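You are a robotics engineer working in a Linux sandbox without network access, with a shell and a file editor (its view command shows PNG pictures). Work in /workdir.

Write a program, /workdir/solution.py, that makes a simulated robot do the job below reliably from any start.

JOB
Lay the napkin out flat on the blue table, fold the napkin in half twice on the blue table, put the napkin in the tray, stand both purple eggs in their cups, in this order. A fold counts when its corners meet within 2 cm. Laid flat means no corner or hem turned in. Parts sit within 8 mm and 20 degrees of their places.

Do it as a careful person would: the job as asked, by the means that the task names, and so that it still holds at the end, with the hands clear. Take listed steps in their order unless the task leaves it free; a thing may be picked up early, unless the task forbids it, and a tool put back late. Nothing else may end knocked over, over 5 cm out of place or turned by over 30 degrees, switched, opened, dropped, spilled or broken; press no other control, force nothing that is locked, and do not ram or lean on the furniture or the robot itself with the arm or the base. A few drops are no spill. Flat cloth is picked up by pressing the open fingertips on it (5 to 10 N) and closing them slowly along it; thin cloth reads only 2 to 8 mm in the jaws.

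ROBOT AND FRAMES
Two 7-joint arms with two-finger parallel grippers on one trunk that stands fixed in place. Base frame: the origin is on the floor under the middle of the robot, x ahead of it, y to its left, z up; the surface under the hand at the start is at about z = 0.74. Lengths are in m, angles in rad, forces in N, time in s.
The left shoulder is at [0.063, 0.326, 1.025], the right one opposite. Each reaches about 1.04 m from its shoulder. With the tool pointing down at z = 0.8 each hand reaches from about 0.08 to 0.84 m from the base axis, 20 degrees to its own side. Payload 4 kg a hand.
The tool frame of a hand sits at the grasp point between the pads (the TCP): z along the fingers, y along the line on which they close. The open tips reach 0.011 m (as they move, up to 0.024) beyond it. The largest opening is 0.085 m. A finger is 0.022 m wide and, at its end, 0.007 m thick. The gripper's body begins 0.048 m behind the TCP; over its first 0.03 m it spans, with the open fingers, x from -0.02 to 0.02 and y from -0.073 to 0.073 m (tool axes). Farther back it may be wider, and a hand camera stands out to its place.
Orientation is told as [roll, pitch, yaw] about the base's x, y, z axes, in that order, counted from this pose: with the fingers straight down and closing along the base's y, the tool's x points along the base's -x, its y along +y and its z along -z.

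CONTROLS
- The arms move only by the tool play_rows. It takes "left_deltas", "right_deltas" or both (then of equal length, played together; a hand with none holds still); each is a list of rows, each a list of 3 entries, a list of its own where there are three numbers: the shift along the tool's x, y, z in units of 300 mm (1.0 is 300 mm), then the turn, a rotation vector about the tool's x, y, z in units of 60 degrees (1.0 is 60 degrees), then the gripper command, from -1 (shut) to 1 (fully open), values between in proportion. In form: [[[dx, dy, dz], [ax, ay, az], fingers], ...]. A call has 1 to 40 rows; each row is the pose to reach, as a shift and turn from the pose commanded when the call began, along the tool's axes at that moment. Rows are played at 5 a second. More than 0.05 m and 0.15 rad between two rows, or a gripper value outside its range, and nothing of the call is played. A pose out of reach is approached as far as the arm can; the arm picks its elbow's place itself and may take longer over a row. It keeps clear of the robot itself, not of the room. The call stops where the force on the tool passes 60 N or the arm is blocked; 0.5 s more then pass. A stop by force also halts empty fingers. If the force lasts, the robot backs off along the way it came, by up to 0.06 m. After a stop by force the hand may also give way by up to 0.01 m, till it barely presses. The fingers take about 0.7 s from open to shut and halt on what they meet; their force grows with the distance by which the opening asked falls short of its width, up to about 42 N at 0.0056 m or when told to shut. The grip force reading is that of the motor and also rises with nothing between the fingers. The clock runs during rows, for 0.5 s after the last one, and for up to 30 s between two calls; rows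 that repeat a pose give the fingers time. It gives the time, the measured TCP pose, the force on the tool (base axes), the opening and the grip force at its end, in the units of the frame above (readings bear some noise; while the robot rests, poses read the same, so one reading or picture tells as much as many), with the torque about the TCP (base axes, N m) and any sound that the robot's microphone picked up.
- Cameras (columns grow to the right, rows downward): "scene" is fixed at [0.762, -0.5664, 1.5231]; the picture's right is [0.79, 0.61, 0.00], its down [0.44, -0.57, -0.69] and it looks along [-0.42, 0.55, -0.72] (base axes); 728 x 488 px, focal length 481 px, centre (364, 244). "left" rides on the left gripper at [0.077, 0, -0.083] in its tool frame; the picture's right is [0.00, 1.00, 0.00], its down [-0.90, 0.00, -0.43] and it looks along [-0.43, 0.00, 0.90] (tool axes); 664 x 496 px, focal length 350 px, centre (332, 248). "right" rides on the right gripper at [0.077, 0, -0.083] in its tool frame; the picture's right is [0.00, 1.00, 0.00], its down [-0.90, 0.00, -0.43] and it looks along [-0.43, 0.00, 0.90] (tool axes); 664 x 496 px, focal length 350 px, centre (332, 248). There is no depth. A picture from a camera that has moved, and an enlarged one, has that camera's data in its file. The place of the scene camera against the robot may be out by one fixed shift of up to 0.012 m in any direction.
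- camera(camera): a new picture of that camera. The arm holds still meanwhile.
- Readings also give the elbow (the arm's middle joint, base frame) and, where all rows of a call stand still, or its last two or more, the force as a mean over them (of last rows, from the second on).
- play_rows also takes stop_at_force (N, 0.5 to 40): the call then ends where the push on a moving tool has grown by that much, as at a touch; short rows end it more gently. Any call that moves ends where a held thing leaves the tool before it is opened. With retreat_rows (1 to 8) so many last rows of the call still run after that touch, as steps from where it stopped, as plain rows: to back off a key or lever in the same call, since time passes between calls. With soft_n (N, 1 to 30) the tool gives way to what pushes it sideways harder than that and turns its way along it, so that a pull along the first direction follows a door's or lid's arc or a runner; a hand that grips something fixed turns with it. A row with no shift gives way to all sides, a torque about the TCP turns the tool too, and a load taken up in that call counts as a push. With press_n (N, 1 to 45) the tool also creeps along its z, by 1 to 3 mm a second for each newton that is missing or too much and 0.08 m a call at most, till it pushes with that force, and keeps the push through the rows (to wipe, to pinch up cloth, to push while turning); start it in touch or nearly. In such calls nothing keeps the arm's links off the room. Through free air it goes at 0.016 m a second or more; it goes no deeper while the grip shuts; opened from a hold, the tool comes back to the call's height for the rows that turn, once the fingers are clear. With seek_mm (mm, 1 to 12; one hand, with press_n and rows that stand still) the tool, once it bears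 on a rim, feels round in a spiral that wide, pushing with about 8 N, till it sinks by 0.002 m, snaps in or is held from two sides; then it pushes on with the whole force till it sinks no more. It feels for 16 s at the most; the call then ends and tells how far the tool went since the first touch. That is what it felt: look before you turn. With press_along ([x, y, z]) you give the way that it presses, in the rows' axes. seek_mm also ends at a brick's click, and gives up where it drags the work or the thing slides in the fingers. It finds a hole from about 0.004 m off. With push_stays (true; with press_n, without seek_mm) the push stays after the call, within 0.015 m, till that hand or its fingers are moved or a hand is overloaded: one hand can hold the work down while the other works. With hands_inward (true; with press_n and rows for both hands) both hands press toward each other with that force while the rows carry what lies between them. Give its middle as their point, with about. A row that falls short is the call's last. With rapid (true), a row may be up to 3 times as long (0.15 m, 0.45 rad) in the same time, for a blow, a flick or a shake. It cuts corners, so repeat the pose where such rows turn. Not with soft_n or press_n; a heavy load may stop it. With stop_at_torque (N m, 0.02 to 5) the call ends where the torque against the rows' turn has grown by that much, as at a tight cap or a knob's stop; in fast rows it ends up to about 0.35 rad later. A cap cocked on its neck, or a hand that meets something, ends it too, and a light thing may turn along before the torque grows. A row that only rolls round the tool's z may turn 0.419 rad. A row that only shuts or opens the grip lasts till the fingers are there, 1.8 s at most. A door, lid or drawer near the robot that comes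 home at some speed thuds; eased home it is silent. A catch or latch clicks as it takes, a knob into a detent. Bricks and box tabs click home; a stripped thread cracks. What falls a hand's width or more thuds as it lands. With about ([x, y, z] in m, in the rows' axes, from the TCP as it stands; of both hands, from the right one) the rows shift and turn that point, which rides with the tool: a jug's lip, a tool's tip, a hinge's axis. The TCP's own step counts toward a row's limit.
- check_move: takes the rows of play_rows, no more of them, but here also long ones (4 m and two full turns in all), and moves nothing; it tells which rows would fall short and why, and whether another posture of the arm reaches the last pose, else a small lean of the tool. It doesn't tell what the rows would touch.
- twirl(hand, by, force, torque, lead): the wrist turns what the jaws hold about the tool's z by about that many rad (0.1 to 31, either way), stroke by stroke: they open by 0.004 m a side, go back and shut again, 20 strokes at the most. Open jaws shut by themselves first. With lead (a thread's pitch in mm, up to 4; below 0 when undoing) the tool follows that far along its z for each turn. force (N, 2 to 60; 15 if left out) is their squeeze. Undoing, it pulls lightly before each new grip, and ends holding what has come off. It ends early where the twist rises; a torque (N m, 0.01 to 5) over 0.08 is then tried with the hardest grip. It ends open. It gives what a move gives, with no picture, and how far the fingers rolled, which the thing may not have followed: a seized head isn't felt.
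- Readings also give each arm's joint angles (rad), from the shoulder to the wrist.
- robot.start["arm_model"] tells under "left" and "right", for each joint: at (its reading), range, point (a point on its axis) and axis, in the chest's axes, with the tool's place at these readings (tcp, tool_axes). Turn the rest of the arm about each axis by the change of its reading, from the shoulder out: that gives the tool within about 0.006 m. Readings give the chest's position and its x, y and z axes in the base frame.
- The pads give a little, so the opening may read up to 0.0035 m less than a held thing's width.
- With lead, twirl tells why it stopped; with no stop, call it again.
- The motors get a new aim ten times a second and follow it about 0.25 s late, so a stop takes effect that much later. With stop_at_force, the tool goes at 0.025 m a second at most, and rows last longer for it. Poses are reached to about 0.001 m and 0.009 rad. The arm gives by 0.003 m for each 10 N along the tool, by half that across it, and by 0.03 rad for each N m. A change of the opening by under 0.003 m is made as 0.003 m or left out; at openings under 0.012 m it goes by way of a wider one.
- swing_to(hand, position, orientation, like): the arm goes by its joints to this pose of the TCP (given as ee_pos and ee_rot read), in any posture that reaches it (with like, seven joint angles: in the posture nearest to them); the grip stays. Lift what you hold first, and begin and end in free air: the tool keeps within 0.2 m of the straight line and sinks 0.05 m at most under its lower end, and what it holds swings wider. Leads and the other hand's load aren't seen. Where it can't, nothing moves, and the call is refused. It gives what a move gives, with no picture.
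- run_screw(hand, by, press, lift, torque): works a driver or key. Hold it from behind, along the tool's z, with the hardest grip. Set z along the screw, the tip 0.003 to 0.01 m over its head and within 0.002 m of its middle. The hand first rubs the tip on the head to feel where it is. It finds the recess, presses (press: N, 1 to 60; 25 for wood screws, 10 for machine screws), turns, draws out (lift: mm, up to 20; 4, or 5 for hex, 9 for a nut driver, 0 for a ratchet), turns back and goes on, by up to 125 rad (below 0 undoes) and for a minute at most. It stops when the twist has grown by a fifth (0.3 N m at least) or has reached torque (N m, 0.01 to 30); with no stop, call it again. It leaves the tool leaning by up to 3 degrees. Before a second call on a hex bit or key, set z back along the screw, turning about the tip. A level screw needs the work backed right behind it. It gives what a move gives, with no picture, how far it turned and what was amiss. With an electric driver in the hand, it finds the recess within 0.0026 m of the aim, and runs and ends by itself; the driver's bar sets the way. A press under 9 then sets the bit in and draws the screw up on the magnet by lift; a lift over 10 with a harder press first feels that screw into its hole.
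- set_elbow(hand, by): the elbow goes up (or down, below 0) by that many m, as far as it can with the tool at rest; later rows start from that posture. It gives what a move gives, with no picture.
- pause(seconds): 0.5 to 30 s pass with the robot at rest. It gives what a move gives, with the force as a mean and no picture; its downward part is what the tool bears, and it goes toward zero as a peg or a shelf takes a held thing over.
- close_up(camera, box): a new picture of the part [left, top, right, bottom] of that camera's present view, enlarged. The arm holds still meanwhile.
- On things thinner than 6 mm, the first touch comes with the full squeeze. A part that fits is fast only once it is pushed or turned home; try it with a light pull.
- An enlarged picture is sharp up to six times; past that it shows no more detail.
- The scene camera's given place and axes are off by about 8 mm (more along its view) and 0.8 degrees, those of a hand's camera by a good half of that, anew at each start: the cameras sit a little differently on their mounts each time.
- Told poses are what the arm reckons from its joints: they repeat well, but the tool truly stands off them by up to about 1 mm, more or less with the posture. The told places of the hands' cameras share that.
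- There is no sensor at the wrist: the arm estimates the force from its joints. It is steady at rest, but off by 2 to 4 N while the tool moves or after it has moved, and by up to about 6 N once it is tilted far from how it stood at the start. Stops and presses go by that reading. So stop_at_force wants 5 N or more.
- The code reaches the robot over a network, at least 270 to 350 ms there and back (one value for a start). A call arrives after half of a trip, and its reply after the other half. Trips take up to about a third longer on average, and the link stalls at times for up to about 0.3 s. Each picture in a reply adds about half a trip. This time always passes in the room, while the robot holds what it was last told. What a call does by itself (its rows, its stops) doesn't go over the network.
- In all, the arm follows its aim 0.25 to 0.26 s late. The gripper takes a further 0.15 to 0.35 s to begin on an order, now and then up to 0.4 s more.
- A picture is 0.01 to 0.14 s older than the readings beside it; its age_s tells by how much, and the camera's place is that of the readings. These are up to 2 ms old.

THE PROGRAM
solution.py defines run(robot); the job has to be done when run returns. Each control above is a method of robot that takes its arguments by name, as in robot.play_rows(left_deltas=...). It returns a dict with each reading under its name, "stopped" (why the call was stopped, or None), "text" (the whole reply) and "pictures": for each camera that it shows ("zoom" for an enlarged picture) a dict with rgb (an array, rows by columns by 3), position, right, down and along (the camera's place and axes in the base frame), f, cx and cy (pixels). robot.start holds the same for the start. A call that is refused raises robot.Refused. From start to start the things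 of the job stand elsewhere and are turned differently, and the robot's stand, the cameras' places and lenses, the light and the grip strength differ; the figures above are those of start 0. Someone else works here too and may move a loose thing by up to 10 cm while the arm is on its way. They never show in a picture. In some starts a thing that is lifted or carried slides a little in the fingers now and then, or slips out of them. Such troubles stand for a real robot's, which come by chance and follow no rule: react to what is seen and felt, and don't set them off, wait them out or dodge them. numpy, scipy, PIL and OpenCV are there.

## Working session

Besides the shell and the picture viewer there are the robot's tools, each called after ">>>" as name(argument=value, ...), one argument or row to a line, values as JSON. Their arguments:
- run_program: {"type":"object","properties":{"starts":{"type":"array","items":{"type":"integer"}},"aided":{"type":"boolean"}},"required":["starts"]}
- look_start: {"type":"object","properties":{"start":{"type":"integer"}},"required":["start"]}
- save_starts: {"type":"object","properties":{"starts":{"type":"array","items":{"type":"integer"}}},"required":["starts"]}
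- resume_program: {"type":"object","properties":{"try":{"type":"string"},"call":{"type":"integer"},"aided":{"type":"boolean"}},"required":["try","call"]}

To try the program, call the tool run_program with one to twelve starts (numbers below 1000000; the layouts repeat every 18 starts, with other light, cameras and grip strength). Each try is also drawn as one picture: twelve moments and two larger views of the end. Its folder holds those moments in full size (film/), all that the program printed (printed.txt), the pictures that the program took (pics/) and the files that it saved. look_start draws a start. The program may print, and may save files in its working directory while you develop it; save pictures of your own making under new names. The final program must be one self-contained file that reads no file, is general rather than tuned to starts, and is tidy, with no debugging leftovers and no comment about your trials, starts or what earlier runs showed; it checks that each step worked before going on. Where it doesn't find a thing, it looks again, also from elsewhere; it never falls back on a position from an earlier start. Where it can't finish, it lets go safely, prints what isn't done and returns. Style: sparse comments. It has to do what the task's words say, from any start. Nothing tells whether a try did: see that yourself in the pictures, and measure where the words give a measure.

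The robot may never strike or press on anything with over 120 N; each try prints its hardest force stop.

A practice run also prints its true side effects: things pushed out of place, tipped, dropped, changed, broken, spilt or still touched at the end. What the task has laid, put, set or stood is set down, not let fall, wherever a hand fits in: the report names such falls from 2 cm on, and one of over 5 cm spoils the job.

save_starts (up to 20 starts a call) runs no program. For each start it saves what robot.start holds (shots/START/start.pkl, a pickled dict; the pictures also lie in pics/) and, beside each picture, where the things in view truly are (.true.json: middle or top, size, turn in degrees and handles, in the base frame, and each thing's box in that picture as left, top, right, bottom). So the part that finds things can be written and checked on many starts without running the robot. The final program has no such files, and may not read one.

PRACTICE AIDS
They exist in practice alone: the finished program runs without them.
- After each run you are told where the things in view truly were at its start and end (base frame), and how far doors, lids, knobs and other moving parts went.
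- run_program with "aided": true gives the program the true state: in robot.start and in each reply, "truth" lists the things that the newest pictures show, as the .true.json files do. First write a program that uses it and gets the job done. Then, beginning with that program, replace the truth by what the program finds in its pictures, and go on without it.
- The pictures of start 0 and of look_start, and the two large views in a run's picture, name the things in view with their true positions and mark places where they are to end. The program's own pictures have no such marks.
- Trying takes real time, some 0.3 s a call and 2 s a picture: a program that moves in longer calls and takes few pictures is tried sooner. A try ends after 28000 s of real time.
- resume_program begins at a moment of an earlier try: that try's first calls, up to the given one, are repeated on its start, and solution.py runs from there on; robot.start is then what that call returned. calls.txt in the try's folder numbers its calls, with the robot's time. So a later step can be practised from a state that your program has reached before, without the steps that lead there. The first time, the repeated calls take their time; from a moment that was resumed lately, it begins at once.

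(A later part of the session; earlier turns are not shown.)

```bash
cd /workdir/dev; cat job.py
```

```text
class GiveUp(Exception):
    pass


Grip = namedtuple("Grip", "pose inward turn")
Hold = namedtuple("Hold", "p inward corner slant")
SIGN = {"left": 1, "right": -1}
OTHER = {"left": "right", "right": "left"}
CLOTH_Z = TABLE + 0.001
HELD = 0.0008
BITE = (-0.006, 0.037)
INSET = 0.03
SLANT = 1.0


def on_table(hand, p):
    """The pose within reach, leaning if it can so that both fingertips stay level."""
    level = in_reach(hand, p, heading(p.yaw))
    return grounded(level if level and np.linalg.norm(level.lean) < 0.8 else reachable(hand, p))


def awkward(p):
    """How ill the pose suits a pinch: by its lean, by uneven fingertips and by a low camera."""
    return (2 * max(np.linalg.norm(p.lean) - 0.3, 0) + 30 * max(abs(p.rot[2, 1]) - 0.07, 0)
            + 200 * max(0.05 - (p.rot @ EYE)[2], 0))


def grip_at(hand, point, inward, bite=BITE, then=None):
    """A pinch with the fingers that far inward of the point, and room in the wrist to face another way then."""
    tip = v3(point + inward * np.mean(bite), CLOTH_Z)
    turn = 0 if then is None else np.clip(wrap(angle(then) - angle(inward)), -1.7, 1.7)
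    p = on_table(hand, pose(tip, fit_yaw(hand, tip, angle(inward) - PI / 2, turn), bite[1] - bite[0]))
    return Grip(p.but(lean=p.lean - 0.04 * inward * (sum(bite) > 0)), inward, turn)


def room(poses):
    """The gap between the two hands, each taken as a few balls."""
    balls = [[(p.back(d).tip, r) for d, r in ((0.03, 0.035), (0.1, 0.055), (0.17, 0.05), (0.25, 0.06), (0.33, 0.07))]
             + [(p.tip + p.rot @ EYE, 0.04)] for p in poses.values()]
    return min(dist(p, q) - r - s for p, r in balls[0] for q, s in balls[1]) if len(balls) == 2 else 1


def outward(hand, hold, way):
    """Which way the held edge faces once the napkin is laid."""
    return heading(hold.slant) * (way, SIGN[hand])


def spread_grips(holds, way):
    return {h: grip_at(h, k.p, k.inward, then=-outward(h, k, way)) for h, k in holds.items()}


def hem_stretches(cloth):
    """Stretches of the outline, anticlockwise, that may be one hem: worth, length, and the holds at either end."""
    line, n = cloth.line, len(cloth.line)
    hull = cv2.convexHull(line.astype(np.float32))
    dents = np.array([cv2.pointPolygonTest(hull, p, True) for p in line.tolist()])

    def smooth(i, run):
        return -40 * dents.take(i + np.arange(run), mode="wrap").max()

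    def plain(i):
        return [Hold(*cloth.edge(line[i % n]), None, 0)]

    def by(k, lead, side):
        across = unit(lead + side)
        return [Hold(*cloth.edge(k.p + INSET * lead), k.p, 0), Hold(*cloth.edge(k.p + INSET * side), k.p, PI / 2),
                Hold(k.p + INSET * across, across, k.p, PI / 4)]

    corners = [k for k in cloth.points() if k.match > 0.6]
    for k in corners:
        i = cloth.index(k.p)
        yield 1.5 + smooth(i, 270), 0.23, by(k, k.a, k.b), plain(i + 270)
        yield 1.5 + smooth(i - 270, 270), 0.23, plain(i - 270), by(k, k.b, k.a)
        for m in corners:
            run = (cloth.index(m.p) - i) % n
            if abs(k.kind - m.kind) == 1 or 320 < run < 1100 * dist(k.p, m.p) < 400:
                yield 3 if 250 < run < 420 else 1.5, SIDE - 2 * INSET, by(k, k.a, k.b), by(m, m.b, m.a)
    if cloth.area > 0.8 * SIDE ** 2:
        frame = cloth.frame()
        for p, q in zip(frame, np.roll(frame, -1, 0)):
            ends = [[Hold(*cloth.edge(r), None, 0)] for r in (p + INSET * unit(q - p), q - INSET * unit(q - p))]
            yield 2.9 - 20 * (cloth.gap(p) + cloth.gap(q)), min(dist(ends[0][0].p, ends[1][0].p), SIDE - 2 * INSET), *ends
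    for i in range(0, n, 40):
        yield smooth(i, 240), 0.22, plain(i), plain(i + 240)


def best_holds(cloth, spent, clear):
    """Where the hands should take the napkin, how far apart to draw them, and whether to lay it along x or against it."""
    options = []
    for worth, span, firsts, seconds in hem_stretches(cloth):
        for first, second, way in itertools.product(firsts, seconds, (1, -1)):
            holds = dict(zip(HANDS, (second, first)[::way]))
            chord, (dx, dy) = dist(first.p, second.p), holds["left"].p - holds["right"].p
            if dy < (0.03 if dx < 0 else 0.1) or not all(cloth.true[cloth.index(k.p)] and clear(k.p) for k in holds.values()):
                continue
            poses = {h: g.pose for h, g in spread_grips(holds, way).items()}
            score = worth + 4 * chord - abs(dx) - 0.5 * (bool(first.slant) + bool(second.slant)) - sum(map(awkward, poses.values()))
            score -= 0.8 * sum(dist(holds["left"].p, p) + dist(holds["right"].p, q) < 0.1 for p, q in spent)
            if room(poses) > 0.01:
                options.append((score, holds, max(span - 0.005, min(chord, 0.26)) - 0.018 * (bool(first.slant) + bool(second.slant)), way))
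    return max(options, key=lambda option: option[0])[1:] if options else None


class Job:
    def __init__(self, robot):
        self.arms = Arms(robot)

    # Looking

    def survey(self):
        """Finds the tray and the cups, and from the cups how the hand cameras really sit."""
        A = self.arms
        first = A.robot.start["pictures"]["right"]
        A.swing("right", pose([0.45, -0.28, 1.02], PI, OPEN))
        A.swing("left", pose([0.45, 0.26, 1.02], PI, OPEN))
        for aim in ((0.48, -0.18), (0.58, -0.18), (0.38, -0.18), (0.48, -0.35), (0.48, 0.0)):
            A.travel({"right": aimed("right", v3(aim, RIM), 0.68, lean=(-0.3, 0))})
            wide = A.shot("right")
            tray = find_tray(wide)
            cups = tray and find_cups(wide, tray[0], 0.15)
            if cups is not None:
                break
        else:
            raise GiveUp("the tray with the cups was not found")
        for _ in range(3):
            views = []
            for hand in ("right", "left"):
                if hand == "left":
                    A.travel({"right": pose([0.4, cups[0, 1] - 0.4, 1.0], PI - 0.5, OPEN)})
                straight = angle(cups[0] - SHOULDER[hand][:2]) + PI
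                for far, turn, aside in ((0.45, 0, 0.13), (0.45, 0, -0.13), (0.4, 1.2, 0), (0.2, 1.2, 0), (0.2, -1.2, 0), (0.4, -1.2, 0)):
                    yaw = straight + turn
                    A.travel({hand: aimed(hand, v3(cups.mean(0) + aside * perp(heading(yaw)), CUP_TOP), far, yaw)})
                    pic = A.shot(hand)
                    seen = find_cups(pic, cups.mean(0), 0.04)
                    log("cups", hand, far, seen)  #D
                    if seen is not None:
                        views.append((hand, pic, seen))
            A.travel({"left": pose([0.45, cups[0, 1] + 0.4, 1.05], PI, OPEN)})
            if all(sum(v[0] == h for v in views) >= 4 for h in HANDS):
                mount, cups, misfit = calibrate(views)
                log("calib", A.reply["time"], mount["left"], mount["right"], cups, float(misfit))  #D
                if misfit < 5:
                    break
        else:
            raise GiveUp("the hand cameras could not be checked on the cups")
        A.mount, self.cups = mount, cups
        self.tray, self.tray_way = find_tray(corrected(wide, mount["right"])) or tray
        log("tray", self.tray, self.tray_way)  #D
        self.edge = self.tray[0] - 0.195
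        self.site = np.array([max(self.edge + 0.04, 0.31) + SIDE / 2, self.tray[1] + 0.38])

    def over_tray(self, xy, margin):
        off = xy - self.tray
        return (abs(off @ self.tray_way) < TRAY[0] / 2 + margin) & (abs(off @ perp(self.tray_way)) < TRAY[1] / 2 + margin)

    def cloth_in(self, pic, lo, hi, near=None):
        plan = Plan(pic, lo, hi, CLOTH_Z)
        x, y = plan.grid.transpose(2, 0, 1)
        return find_cloth(plan, ~self.over_tray(plan.grid, 0.016) & (x > self.edge + 0.005) & (y < self.tray[1] + 0.735), near)

    def rest(self, hand):
        y = self.site[1] + (0.35 if hand == "left" else -0.42)
        return pose([0.42, y, 1.0], fit_yaw(hand, [0.42, y], PI, 0, 2 * PI), OPEN)

    def overview(self, aim=None, hand="left", busy=False):
        """The whole napkin from above; with busy, the other hand stays where it is."""
        A = self.arms
        aim, cloth = self.site if aim is None else aim, None
        for elsewhere in ((0.15, 0), (0, 0.2), (0, -0.2), (-0.1, 0)):
            goals = {hand: aimed(hand, v3(aim, TABLE), 0.66, lean=(-0.3, 0))}
            A.travel(goals if busy else {**goals, OTHER[hand]: self.rest(OTHER[hand])})
            cloth = self.cloth_in(A.shot(hand), aim - 0.35, aim + 0.35)
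            report("overview", A, cloth)  #D
            if cloth and (cloth.whole or busy or dist(cloth.middle, aim) < 0.03):
                break
            aim = cloth.middle if cloth else self.site + elsewhere
        if not cloth:
            raise GiveUp("the napkin was not found")
        return cloth

    def close_looks(self, grips, points):
        """The napkin round each point, seen from just over the grip there."""
        A = self.arms
        views = {h: aimed(h, v3(p, TABLE), 0.21, grips[h].pose.yaw, grips[h].pose.lean) for h, p in points.items()}
        if room(views) < 0.01:
            views = {h: g.pose.back(0.12).but(width=OPEN) for h, g in grips.items()}
        A.travel(views)
        return {h: self.cloth_in(A.shot(h), p - 0.09, p + 0.09, p) for h, p in points.items()}

    def confirmed(self, holds, grips):
        """The holds as they look from close by, or None if the napkin is no longer there."""
        fresh = {}
        for h, cloth in self.close_looks(grips, {h: k.p + 0.01 * k.inward for h, k in holds.items()}).items():
            k = holds[h]
            if not cloth or cloth.gap(k.p if k.corner is None else k.corner) > 0.025:
                return None
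            same = [c.p - k.corner for c in cloth.points() if k.corner is not None and dist(c.p, k.corner) < 0.02 and c.match > 0.6]
            p = k.p + sum(same[:1])
            fresh[h] = k._replace(p=p if k.slant else cloth.edge(p)[0])
        return fresh

    # Handling cloth

    def pinch(self, grips, tries, least=None, step=0.006, press=7):
        """Presses the open fingertips down and shuts them; tells whether all hold cloth.

        Each try says how much deeper the inner finger goes, and how far the outer one does the closing alone."""
        A = self.arms
        todo = grips
        for k, (deeper, sweep) in enumerate(tries):
            poses = {h: g.pose.moved(v3(g.inward) * deeper / 2).but(width=g.pose.width + deeper) for h, g in todo.items()}
            if k:
                self.stroke({h: -tries[k - 1][1] * g.inward for h, g in todo.items()}, max(p.width for p in poses.values()))
            if not A.travel({h: p.back(0.04) for h, p in poses.items()}, ({h: p.back(0.005) for h, p in poses.items()}, 0.03), height=0.78):
                return False
            now = dict(A.at)
            wide = max(p.width for p in poses.values())
            parts = [1] * 4 + list(np.linspace(1, 0.015 / wide, round(wide / step) - 1)) + [0] * 3
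            A.play([{h: now[h].but(width=now[h].width * f).moved(v3(g.inward) * sweep * now[h].width / 2 * (1 - f)) for h, g in todo.items()}
                    for f in parts], press_n=press)
            log("  pinch", A.reply["time"], [(h, np.round(A.at[h].lean, 2).tolist(), round(A.at[h].yaw, 2), A.width(h)) for h in todo])  #D
            todo = {h: g for h, g in grips.items() if not (least[h] if least else HELD) < A.width(h) < 0.02}
            if not todo:
                return True
        return False

    def holding(self, hands=HANDS):
        return all(HELD < self.arms.width(h) < 0.02 for h in hands)

    def carry(self, *legs, **kw):
        """Goes through the legs, also after one hand has lost the cloth; tells whether all hands still hold it."""
        A = self.arms
        hands = list(legs[0][0])
        rows = A.route(*legs)
        for _ in range(4):
            if A.play(rows, **kw) or "left the tool" not in (A.reply["stopped"] or ""):
                break
            log("  lost", [A.width(h) for h in hands])  #D
            if all(A.width(h) < HELD for h in hands):
                break
            i = min(range(len(rows)), key=lambda i: dist(rows[i][hands[0]].tip, A.at[hands[0]].tip))
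            rows = between(A.at, rows[i]) + rows[i + 1:]
        return not A.reply["stopped"] and self.holding(hands)

    def let_go(self, hands=HANDS, width=0.05):
        A = self.arms
        if any(A.at[h].tip[2] > 0.78 and self.holding([h]) for h in hands):
            A.go(({h: reachable(h, A.at[h].but(tip=v3(A.at[h].tip, 0.765))) for h in hands}, 0.025))
        now = {h: A.at[h].but(width=max(width, A.at[h].width)) for h in hands}
        A.play([now] * 3 + between(now, {h: p.back(0.06) for h, p in now.items()}, 0.025))

    def stroke(self, ways, width=OPEN):
        """Presses the shut fingers down and opens them: one stays, the other strokes the cloth the given way."""
        now = dict(self.arms.at)
        self.arms.play([{h: now[h].but(width=width * f).moved(v3(way) * width / 2 * f) for h, way in ways.items()}
                        for f in [0] * 4 + list(np.linspace(0.15, 1, 9)) + [1]], press_n=6)

    def sweep(self, starts, way):
        """Sets the fingers down shut at the starts and sweeps from there, with the moving finger a little raised."""
        A = self.arms
        starts = {h: p.but(lean=p.lean - 0.03 * way) for h, p in starts.items()}
        A.go(({h: A.at[h].but(tip=v3(A.at[h].tip, TABLE + 0.045)) for h in starts}, 0.02),
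             ({h: p.moved(0.04 * UP) for h, p in starts.items()}, 0.02, 5), (starts, 0.015))
        self.stroke({h: way for h in starts})
        self.let_go()

    # Laying flat

    def spread(self, holds, grips, span, way, turn_over):
        """Hangs the napkin from both hands and lays it down, trailing, along x or against it."""
        A = self.arms
        forward = -way if turn_over else way
        end = self.site[0] + forward * (SIDE / 2 - BITE[1])

        def at(back, z):
            row = {h: pose([end - forward * back, self.site[1] + SIGN[h] * span / 2, z], g.pose.yaw + g.turn, 0) for h, g in grips.items()}
            return {h: on_table(h, p) if z < 0.8 else reachable(h, p) for h, p in row.items()}

        while room(at(0.25, 1.13)) < 0.01:
            span += 0.01
        top = at(0.39, 1.085)
        lift = [({h: reachable(h, A.at[h].moved(0.06 * UP)) for h in HANDS}, 0.02), (at(0.25, 1.13), 0.04), (top, 0.02), (top, 1, 5)]
        lay = [(at(0.37, 1.07), 0.025), (at(0.27, 1.035), 0.025), (at(0.025, 0.765), 0.025), (at(0, TABLE + 0.004), 0.012)]
        held = self.carry(*lift, *lay)
        if held and turn_over:
            A.play([{h: A.at[h].but(width=OPEN) for h in HANDS}] * 3)
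            self.sweep(at(0.03, TABLE + 0.004), np.array([forward, 0]))
        elif held:
            self.stroke({h: outward(h, k, way) for h, k in holds.items()}, 0.06)
        log("  laid", A.reply["time"], way, span, held, turn_over)  #D

    def at_corners(self, cloth):
        """For the near and for the far pair of corners, the ways inward and a function for poses on them."""
        frame = cloth.frame()
        first = min(range(4), key=lambda i: frame[i] @ (1, -1))
        for pair in ((first, first + 1), (first - 1, first - 2)):
            corners = {h: frame[i % 4] for h, i in zip(HANDS, pair)}
            inward = {h: unit(cloth.middle - p) for h, p in corners.items()}
            yield inward, lambda within, z: {h: on_table(h, pose(v3(p + inward[h] * within, TABLE + z), fit_yaw(h, p, angle(inward[h]) + PI / 2), 0))
                                             for h, p in corners.items()}

    def stroke_corners(self, cloth):
        for inward, at in self.at_corners(cloth):
            self.arms.travel(at(0.092, 0.04), (at(0.092, 0.004), 0.015), height=0.79)
            self.stroke({h: -way for h, way in inward.items()})
            self.arms.go({h: self.arms.at[h].back(0.045) for h in HANDS})

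    def press_corners(self, cloth):
        A = self.arms
        for _, at in self.at_corners(cloth):
            A.travel(at(0.065, 0.03), (at(0.045, 0.007), 0.012), (at(0.014, 0.004), 0.008), height=0.79)
            A.play([dict(A.at)] * 5, press_n=6)
            A.go({h: A.at[h].back(0.05) for h in HANDS})

    def flatten(self):
        """Gives the four corners of the napkin once it lies flat."""
        A = self.arms
        aim, spent, turn_over = self.site + (0.06, 0), [], False
        for _ in range(12):
            cloth = self.overview(aim)
            aim, stroked = None, cloth.flat(0.88, 0.3, 0.042, 0.045) and not cloth.flat(0.965, 0.338, 0.008, 0.008)
            if stroked:
                self.stroke_corners(cloth)
                TAG[0] = "stroked"  #D
                cloth = self.overview()
            if cloth.flat(0.93, 0.325, 0.016, 0.018):
                self.press_corners(cloth)
                TAG[0] = "pressed"  #D
                cloth = self.overview()
                if cloth.flat(0.965, 0.338, 0.0105, 0.012):
                    return cloth.frame()
            if A.reply["time"] > VAR.get("limit", 1e9):  #D
                raise GiveUp("time")  #D
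            choice = best_holds(cloth, spent, lambda p: not self.over_tray(p, 0.03))
            if not choice:
                raise GiveUp("no hold")
            holds, span, way = choice
            # What the strokes have not opened is tucked under.
            turn_over = stroked and not turn_over and not any(k.slant for k in holds.values()) and max(map(cloth.gap, cloth.frame())) > 0.0105
            TAG[0] = f"w{way}" + "T" * int(turn_over)  #D
            log("CYCLE", TAG[0], span, *[x for k in holds.values() for x in (k.p, "-CDS"[(k.corner is not None) + round(k.slant / (PI / 4))])])  #D
            spent.append([k.p for k in holds.values()])
            holds = self.confirmed(holds, spread_grips(holds, way))
            if holds:
                grips = spread_grips(holds, way)
                if self.pinch(grips, [(0, 1), (0.02, 0), (0.035, 0)]):
                    self.spread(holds, grips, span, way, turn_over)
                    spent = [[A.at[h].tip[:2] for h in HANDS]]
                self.let_go()
        raise GiveUp("the napkin would not lie flat")

    # Folding

    def fold_once(self, square):
        """Lifts the napkin by its middle line, so that it hangs doubled, and lays it down aslant with the hems trailing."""
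        A = self.arms
        left = max(range(4), key=lambda i: square[i][1] + square[i - 1][1])
        grips, span = {}, VAR.get("span", 0.05)
        for h, i in (("left", left), ("right", left - 2)):
            hem, along = (square[i] + square[i - 1]) / 2, unit(square[i] - square[i - 1])
            grips[h] = grip_at(h, hem + 0.018 * perp(along) + (0.0015, 0), along, (-span / 2, span / 2), heading(angle(along) + SLANT))
        if not self.pinch(grips, [(0, 0), (0.006, 0)], step=VAR.get("step", 0.006), press=VAR.get("press", 7)):
            return self.let_go()
        held, trail = dict(A.at), heading(SLANT)
        VAR.get("film") and hung("pinched", A, np.array([1.0, 0]))  #D
        start, turn = np.mean([p.tip[:2] for p in held.values()], 0), PI / 2 + SLANT - angle(held["left"].tip - held["right"].tip)
        goal = self.site + (0.02, -0.02) - trail * 0.064
        over = goal + trail * 0.25

        def at(middle, z, part=1.0):
            spin = Rot.from_rotvec(UP * turn * part)
            return {h: reachable(h, pose(spin.apply(p.tip - v3(start, TABLE)) * (0.993, 0.993, 1) + v3(middle, TABLE + z), p.yaw + turn * part, 0))
                    for h, p in held.items()}

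        swing = [(at(start + (over - start) * t, 0.191, t), 0.025) for t in (0, 0.25, 0.5, 0.75, 1)]
        if self.carry(*swing, (at(over, 0.176), 1, 2), (at(over, 0.176), 1, 6)):
            VAR.get("film") and hung("hung", A, trail)  #D
            # A brisk start makes the hems land trailing rather than tucked under.
            A.play([at(goal + trail * d, z) for d, z in ((0.15, 0.148), (0.07, 0.091), (0.035, 0.045), (0.02, 0.025), (0, 0.01))], rapid=True)
            if not A.reply["stopped"]:
                VAR.get("film") and hung("landed", A, trail)  #D
                now = {h: A.at[h].but(width=0.03) for h in HANDS}
                A.play([now] * 4 + between(now, {h: p.moved(v3(-trail * 0.04)) for h, p in now.items()}, 0.015))
        self.let_go()

    def fold_twice(self, frame):
        """Turns the far end of the doubled napkin over onto its near end."""
        A = self.arms
        ends, goals = {"left": frame[2], "right": frame[1]}, {"left": frame[3], "right": frame[0]}
        along = unit(goals["left"] - ends["left"])
        across = -perp(along)
        inset, lean = {"left": 0.058, "right": -0.016}, {"left": 0.16, "right": -0.36}
        REF[:] = goals["left"], along, across  #D
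        corners("start", A)  #D

        def at(h, p, z, width=0.0, tilt=0.0):
            tip = v3(p - across * inset[h], TABLE + z)
            q = grounded(reachable(h, pose(tip, fit_yaw(h, p, angle(across) + PI, 0, 2 * PI), width, across * lean[h])))
            return q.but(lean=q.lean - along * tilt)

        def over(t, z):
            return {h: at(h, ends[h] + along * 0.038 + (goals[h] - ends[h] + 0.008 * across - 0.072 * along) * t, z) for h in HANDS}

        def both_layers():
            log("  widths", [A.width(h) for h in HANDS])  #D
            return A.width("left") > 0.0022

        grips = {h: Grip(at(h, ends[h] + along * 0.0165, 0.001, 0.043, 0.05), along, 0) for h in HANDS}
        if not (self.pinch(grips, [(0, 1), (0.004, 1)], {"left": 0.0022, "right": HELD})
                and self.carry((over(0.08, 0.04), 0.025), (over(0.2, 0.08), 0.025), (over(0.2, 0.08), 1, 2)) and both_layers()):
            A.go((over(0, 0.004), 0.015))
            self.stroke({h: -along for h in HANDS}, 0.06)
            return self.let_go()
        corners("lifted", A, True)  #D
        arc = [(over(t, z), 0.025) for t, z in ((0.3, 0.095), (0.5, 0.11), (0.75, 0.085), (0.9, 0.045))]
        if not self.carry(*arc, (over(1, 0.01), 0.015)):
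            return self.let_go()
        corners("carried", A, True)  #D
        A.play([{h: A.at[h].but(width=OPEN) for h in HANDS}] * 3)
        corners("opened", A, True)  #D
        self.sweep({h: at(h, goals[h] - along * 0.06, 0.004) for h in HANDS}, along)
        corners("swept", A, True)  #D

        def on_corner(within, z):
            return {"left": at("left", goals["left"] - along * within + across * (0.058 - within), z)}

        A.go({"right": self.rest("right")})
        A.go(on_corner(0.05, 0.05), (on_corner(0.04, 0.018), 0.015), (on_corner(0.016, 0.012), 0.008))
        A.play([{"left": A.at["left"]}] * 6, press_n=6)
        A.go({"left": A.at["left"].back(0.06).but(width=OPEN)})
        corners("pressed", A, True)  #D

    def folded(self):
        """Looks how often the napkin is folded with its corners meeting; gives that, or None, and its frame from the first crease on."""
        TAG[0] = "folded"  #D
        cloth = self.overview()
        gaps("FOLD", self.arms)  #D
        return cloth.folds(-heading(SLANT)), cloth

    def unfold(self, cloth):
        """Hangs a badly folded napkin from the open corner of its top layer, and lays it down trailing."""
        A = self.arms
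        corner = cloth.edge(cloth.facing(-heading(SLANT))[3])[0]
        inward = unit(cloth.middle - corner)
        grip = grip_at("left", corner + 0.048 * inward, inward, (-0.017, 0.017))

        def at(t, z):
            return {"left": reachable("left", pose(v3(self.site + t * heading(0.85), z), grip.pose.yaw, 0))}

        if self.pinch({"left": grip}, [(0, 0), (0.004, 0), (0.015, 0)]):
            self.carry(({"left": A.at["left"].moved(0.06 * UP)}, 0.02), (at(-0.1, 1.2), 0.04), (at(-0.2, 1.2), 0.03), (at(-0.2, 1.2), 1, 4),
                       (at(-0.1, 1.12), 0.03), (at(0.17, 0.78), 0.03), (at(0.2, 0.75), 0.015))
        self.let_go(["left"])

    def fold_napkin(self):
        """Gives the napkin once it lies folded twice; begins anew where a fold does not come out right."""
        for attempt in range(4):
            self.fold_once(self.flatten())
            folds, cloth = self.folded()
            for _ in range(3):
                if folds == 1:
                    self.fold_twice(cloth.facing(-heading(SLANT)))
                    folds, cloth = self.folded()
            if VAR.pop("redo", 0):  #D
                folds = None  #D
            if folds == 2:
                return cloth
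            log("REDO", self.arms.reply["time"])  #D
            self.unfold(cloth)
        raise GiveUp("the napkin's corners would not meet")
```

```bash
cd /workdir/dev; cat job2.py; cat m5.py; cat e27.py
```

```text
    # The tray

    def look_at_tray(self):
        """The napkin as it shows in the tray, if it does; finds the tray anew."""
        A = self.arms
        TAG[0] = "tray"  #D
        for aside in ((0, 0), (0.1, 0), (0, 0.1), (0, -0.1)):
            A.travel({"right": aimed("right", v3(self.tray + aside, RIM), 0.62, lean=(-0.25, 0)), "left": self.rest("left")})
            pic = A.shot("right")
            tray = find_tray(pic)
            if tray:
                self.tray, self.tray_way = tray
                cloth = find_cloth_in_tray(pic, *tray)
                placed(A, cloth, self.tray)  #D
                return cloth
        raise GiveUp("the tray was not found")

    def draw_in(self, cloth):
        """Takes a small bite of the last crease, and draws the napkin over the rim and into the tray."""
        A = self.arms
        f = cloth.facing(-heading(SLANT))
        inward, behind = perp(unit(f[2] - f[1])), perp(self.tray_way)
        point = cloth.edge((f[1] + f[2]) / 2)[0]
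        grip = grip_at("right", point, inward, (-0.006, 0.016), behind)
        grip = grip._replace(pose=grip.pose.but(lean=grip.pose.lean - 0.06 * inward).moved(0.002 * UP))
        lead = dist(point, f.mean(0)) - 0.016

        def at(back, z):
            return {"right": reachable("right", pose(v3(self.tray + back * behind, z), grip.pose.yaw + grip.turn, 0))}

        if self.pinch({"right": grip}, [(0, 1), (0.004, 1)], step=0.003):
            self.carry(({"right": A.at["right"].moved(0.02 * UP)}, 0.012), (at(0.21, 0.765), 0.012, 12), (at(0.16, 0.795), 0.015),
                       (at(0.06, 0.795), 0.015), (at(0.03 - lead, 0.762), 0.015), (at(-lead, 0.752), 0.01))
        self.let_go(["right"], 0.03)

    def slide(self, cloth):
        """Presses both fingertips on the napkin and draws it to the middle of the tray."""
        A = self.arms
        off = self.tray - cloth.middle
        tip = v3(cloth.middle + 0.04 * unit(off), TRAY_FLOOR + 0.008)
        p = on_table("right", pose(tip, fit_yaw("right", tip, angle(off)), OPEN))
        A.travel({"right": p.back(0.03)}, ({"right": p}, 0.015))
        A.play([{"right": p}] * 4 + between({"right": p}, {"right": p.moved(v3(off))}, 0.004) + [{"right": p.moved(v3(off))}] * 2, press_n=5)
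        self.let_go(["right"])

    def into_tray(self, cloth):
        self.look_at_tray()
        for _ in range(3):
            self.draw_in(cloth)
            inside = self.look_at_tray()
            if inside:
                break
            folds, cloth = self.folded()
            if folds != 2:
                cloth = self.fold_napkin()
        for _ in range(3):
            if not inside or dist(inside.middle, self.tray) < 0.005:
                break
            self.slide(inside)
            inside = self.look_at_tray()
        if not inside:
            raise GiveUp("the napkin would not go into the tray")

    # Eggs

    def egg_scene(self):
        """Rough places of both eggs, and points on the stand and on the tray's rim."""
        A = self.arms
        A.straighten("right")
        eggs = []
        for aside in ((0.08, -0.13), (0.2, -0.13), (-0.05, -0.13), (0.08, 0.2)):
            aim = self.tray + aside
            A.travel({"right": aimed("right", v3(aim, TABLE), 0.68, lean=(-0.3, 0)), "left": self.rest("left")}, height=0.88)
            pic = A.shot("right")
            if aside == (0.08, -0.13):
                self.tray, self.tray_way = find_tray(pic) or (self.tray, self.tray_way)
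                plan = Plan(pic, aim - 0.35, aim + 0.35, TABLE + 0.008, 0.003)
            eggs += [p for p, _ in find_eggs(pic) if all(dist(p, q) > 0.03 for q in eggs)]
            if len(eggs) >= 2:
                break
        r, g, b = plan.rgb.transpose(2, 0, 1)
        stand = plan.opened(g > 1.35 * np.maximum(r, b), 0.012)
        rim = self.over_tray(plan.grid, 0.002) & ~self.over_tray(plan.grid, -0.008)
        return eggs, [np.insert(plan.grid[stand], 2, TABLE + 0.015, 1), np.insert(plan.grid[rim], 2, RIM, 1)]

    def egg_view(self, near):
        pic = self.arms.shot("right")
        return [(pic["position"], outline) for p, outline in find_eggs(pic, near[2]) if dist(p, near) < 0.025][:1]

    def egg_views(self, near):
        """The egg's outlines from two sides and from above."""
        across = perp(unit((near - SHOULDER["right"])[:2]))
        views = []
        for lean in (0.5, -0.5, 0):
            self.arms.travel({"right": aimed("right", near, 0.26, lean=lean * across - (0.1, 0))}, height=0.86)
            views += self.egg_view(near)
        return views

    def look_at_cups(self):
        A = self.arms
        for far, within in ((0.3, 0.04), (0.55, 0.15), (0.3, 0.04)):
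            near = self.cups.mean(0)
            A.travel({"right": aimed("right", v3(near, CUP_TOP), far, lean=(-0.18, 0))}, height=0.88)
            pic = A.shot("right")
            eggs = [next((cup for cup in self.cups if dist(cup, p[:2]) < 0.009), p) for p, _ in find_eggs(pic)]
            cups = find_cups(pic, near, within, eggs)
            log("cups", cups)  #D
            if cups is not None:
                self.cups = cups
                if dist(cups.mean(0), near) < 0.02 and within < 0.1:
                    return
        raise GiveUp("the cups were not found")

    def move_egg(self, egg, views, cup, tops, others):
        """Takes the egg to the cup in the best way that the arm can do; tells whether there was one."""
        A = self.arms
        rims = [np.insert(c + 0.0235 * WAYS, 2, CUP_TOP, 1) for c in self.cups]
        domes = [np.insert(p[:2] + r * WAYS, 2, SEAT + z, 1) for p in others for r, z in ((0.021, 0.008), (0.016, 0.02), (0.011, 0.026), (0.005, 0.028))]
        relief = Relief(np.vstack(tops + rims + domes))
        options = [(worth - sum(dist(grip.wrist, p.wrist) < 0.02 and abs(grip.yaw - p.yaw) < 0.3 for p in self.tried) - 2 * (z > 0.85), grip, end, z)
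                   for worth, grip, end in ways_to_cup(egg, cup, relief) for z in (0.804, 0.855)]
        options.sort(key=lambda option: -option[0])
        for worth, grip, end, z in options[:40] + options[40::25]:
            across = [{"right": p.but(tip=v3(p.tip, z), width=EGG_SHUT)} for p in (grip, end)]
            path = [row["right"] for row in between(*across, 0.015)]
            if (all(ease(p, relief) > 0 for p in [grip.back(0.04), grip.back(0.08), *path, end.back(0.04), end.back(0.08)])
                    and (z > 0.85 or all(dist(p.tip[:2], q[:2]) > 0.052 for p in path for q in others))):
                approach = A.way_to({"right": grip.back(0.08)}, 0.88)
                log("  try", round(worth, 2), grip.tip, grip.yaw, grip.lean, end.tip, end.yaw, end.lean, z)  #D
                if A.can(*approach, {"right": grip}, *across, {"right": end}):
                    break
        else:
            return False
        self.tried.append(grip)
        A.go(*approach)
        last = self.egg_view(egg.middle)
        seen = last and fit_egg(views + last, egg.middle)
        if not seen or dist(seen.middle, egg.middle) > 0.003 or seen.axis @ egg.axis < 0.95:
            return True
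        if A.go(({"right": grip}, 0.02), stop_at_force=12):
            A.play([{"right": grip.but(width=w)} for w in (0.052, 0.045, EGG_SHUT, EGG_SHUT)])
            log("  grip", A.reply["time"], A.width("right"), A.reply["right_grasp_force"], A.reply["right_joint angles"])  #D
            if A.width("right") > EGG_SHUT + 0.002 and A.go((across[0], 0.012), (across[1], 0.02), (across[1], 1, 2)):
                A.go(({"right": end}, 0.01), stop_at_force=12)
                log("  set", A.reply["time"], A.width("right"), A.force("right"), A.reply["right_joint angles"])  #D
            elif A.width("right") > EGG_SHUT + 0.002:
                A.go((across[0], 0.02), ({"right": grip.but(width=EGG_SHUT)}, 0.012))
            A.play([{"right": A.at["right"].but(width=w)} for w in [0.046] * 8 + [0.052] * 4 + [EGG_OPEN] * 3])
        A.go(({"right": A.at["right"].back(0.08)}, 0.02))
        return True

    def stand_eggs(self):
        self.tried = []
        for _ in range(12):
            places, tops = self.egg_scene()
            self.look_at_cups()
            cup_of = [next((k for k in (0, 1) if dist(p[:2], self.cups[k]) < 0.02), None) for p in places]
            log("EGGS", self.arms.reply["time"], np.array(places), cup_of, egg_truth(self.arms))  #D
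            standing = 0
            for i in sorted(range(len(places)), key=lambda i: (cup_of[i] is None, dist(places[i][:2], self.tray))):
                views = self.egg_views(places[i])
                egg = fit_egg(views, places[i])
                if egg and cup_of[i] is not None and egg.axis[2] > 0.975 and egg.middle[2] < SEAT + 0.004:
                    standing += 1
                elif egg:
                    cup = self.cups[cup_of[i] if cup_of[i] is not None else int(0 in cup_of)]
                    if self.move_egg(egg, views, cup, tops, [p for p in places if p is not places[i]]):
                        break
            if standing == 2:
                return
        raise GiveUp("the eggs would not both stand in their cups")


def main(robot):
    J = Job(robot); A = J.arms
    J.survey()
    VAR.update(limit=600)
    flatten = J.flatten

    def first():
        J.flatten = flatten
        square = flatten()
        VAR["redo"] = A.reply["time"] < 150
        return square

    J.flatten = first
    J.into_tray(J.fold_napkin())
    if A.reply["time"] < 480:
        J.stand_eggs()
        log("DONE", A.reply["time"])


def main(robot):
    J, A = resumed(robot)
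    cloth = J.overview()
    f = cloth.facing(-heading(SLANT))
    inward = unit(f[3] - f[1])
    stag("start", A, inward, "left")
    point = f[1] + P["in"] * inward
    pull = unit(J.tray_way - perp(J.tray_way))
    grip = grip_at("right", point, perp(inward), (-P["w"] / 2, P["w"] / 2), perp(-pull))
    J.pinch({"right": grip}, [(0, 0)], press=4)
    stag("t.pinched", A, inward, "left")
    lead = dist(point, f.mean(0))
    end = J.tray + lead * heading(angle(pull) - 0.08) - 0.002 * J.tray_way

    def at(xy, z, turn):
        return {"right": reachable("right", pose(v3(xy, z), grip.pose.yaw + grip.turn + turn, 0))}

    def tray(x, y):
        return J.tray + x * J.tray_way + y * perp(J.tray_way)

    J.carry(({"right": A.at["right"].moved(0.02 * UP)}, 0.012), (at(tray(-0.03, 0.2), 0.765, -0.8), 0.012, 6), (at(tray(-0.04, 0.16), 0.79, -0.8), 0.015),
            (at(tray(-0.045, 0.05), 0.79, -0.8), 0.015), (at(tray(-0.045, -0.035), 0.775, -0.4), 0.015), (at(end - 0.03 * J.tray_way + (0, 0.008), 0.76, 0.1), 0.015), (at(end, 0.751, 0), 0.01))
    stag("t.laid", A, -pull)
    J.let_go(["right"], 0.04)
    J.look_at_tray()
    stag("end", A, -pull)


P = {"in": 0.012, "w": 0.052}
```

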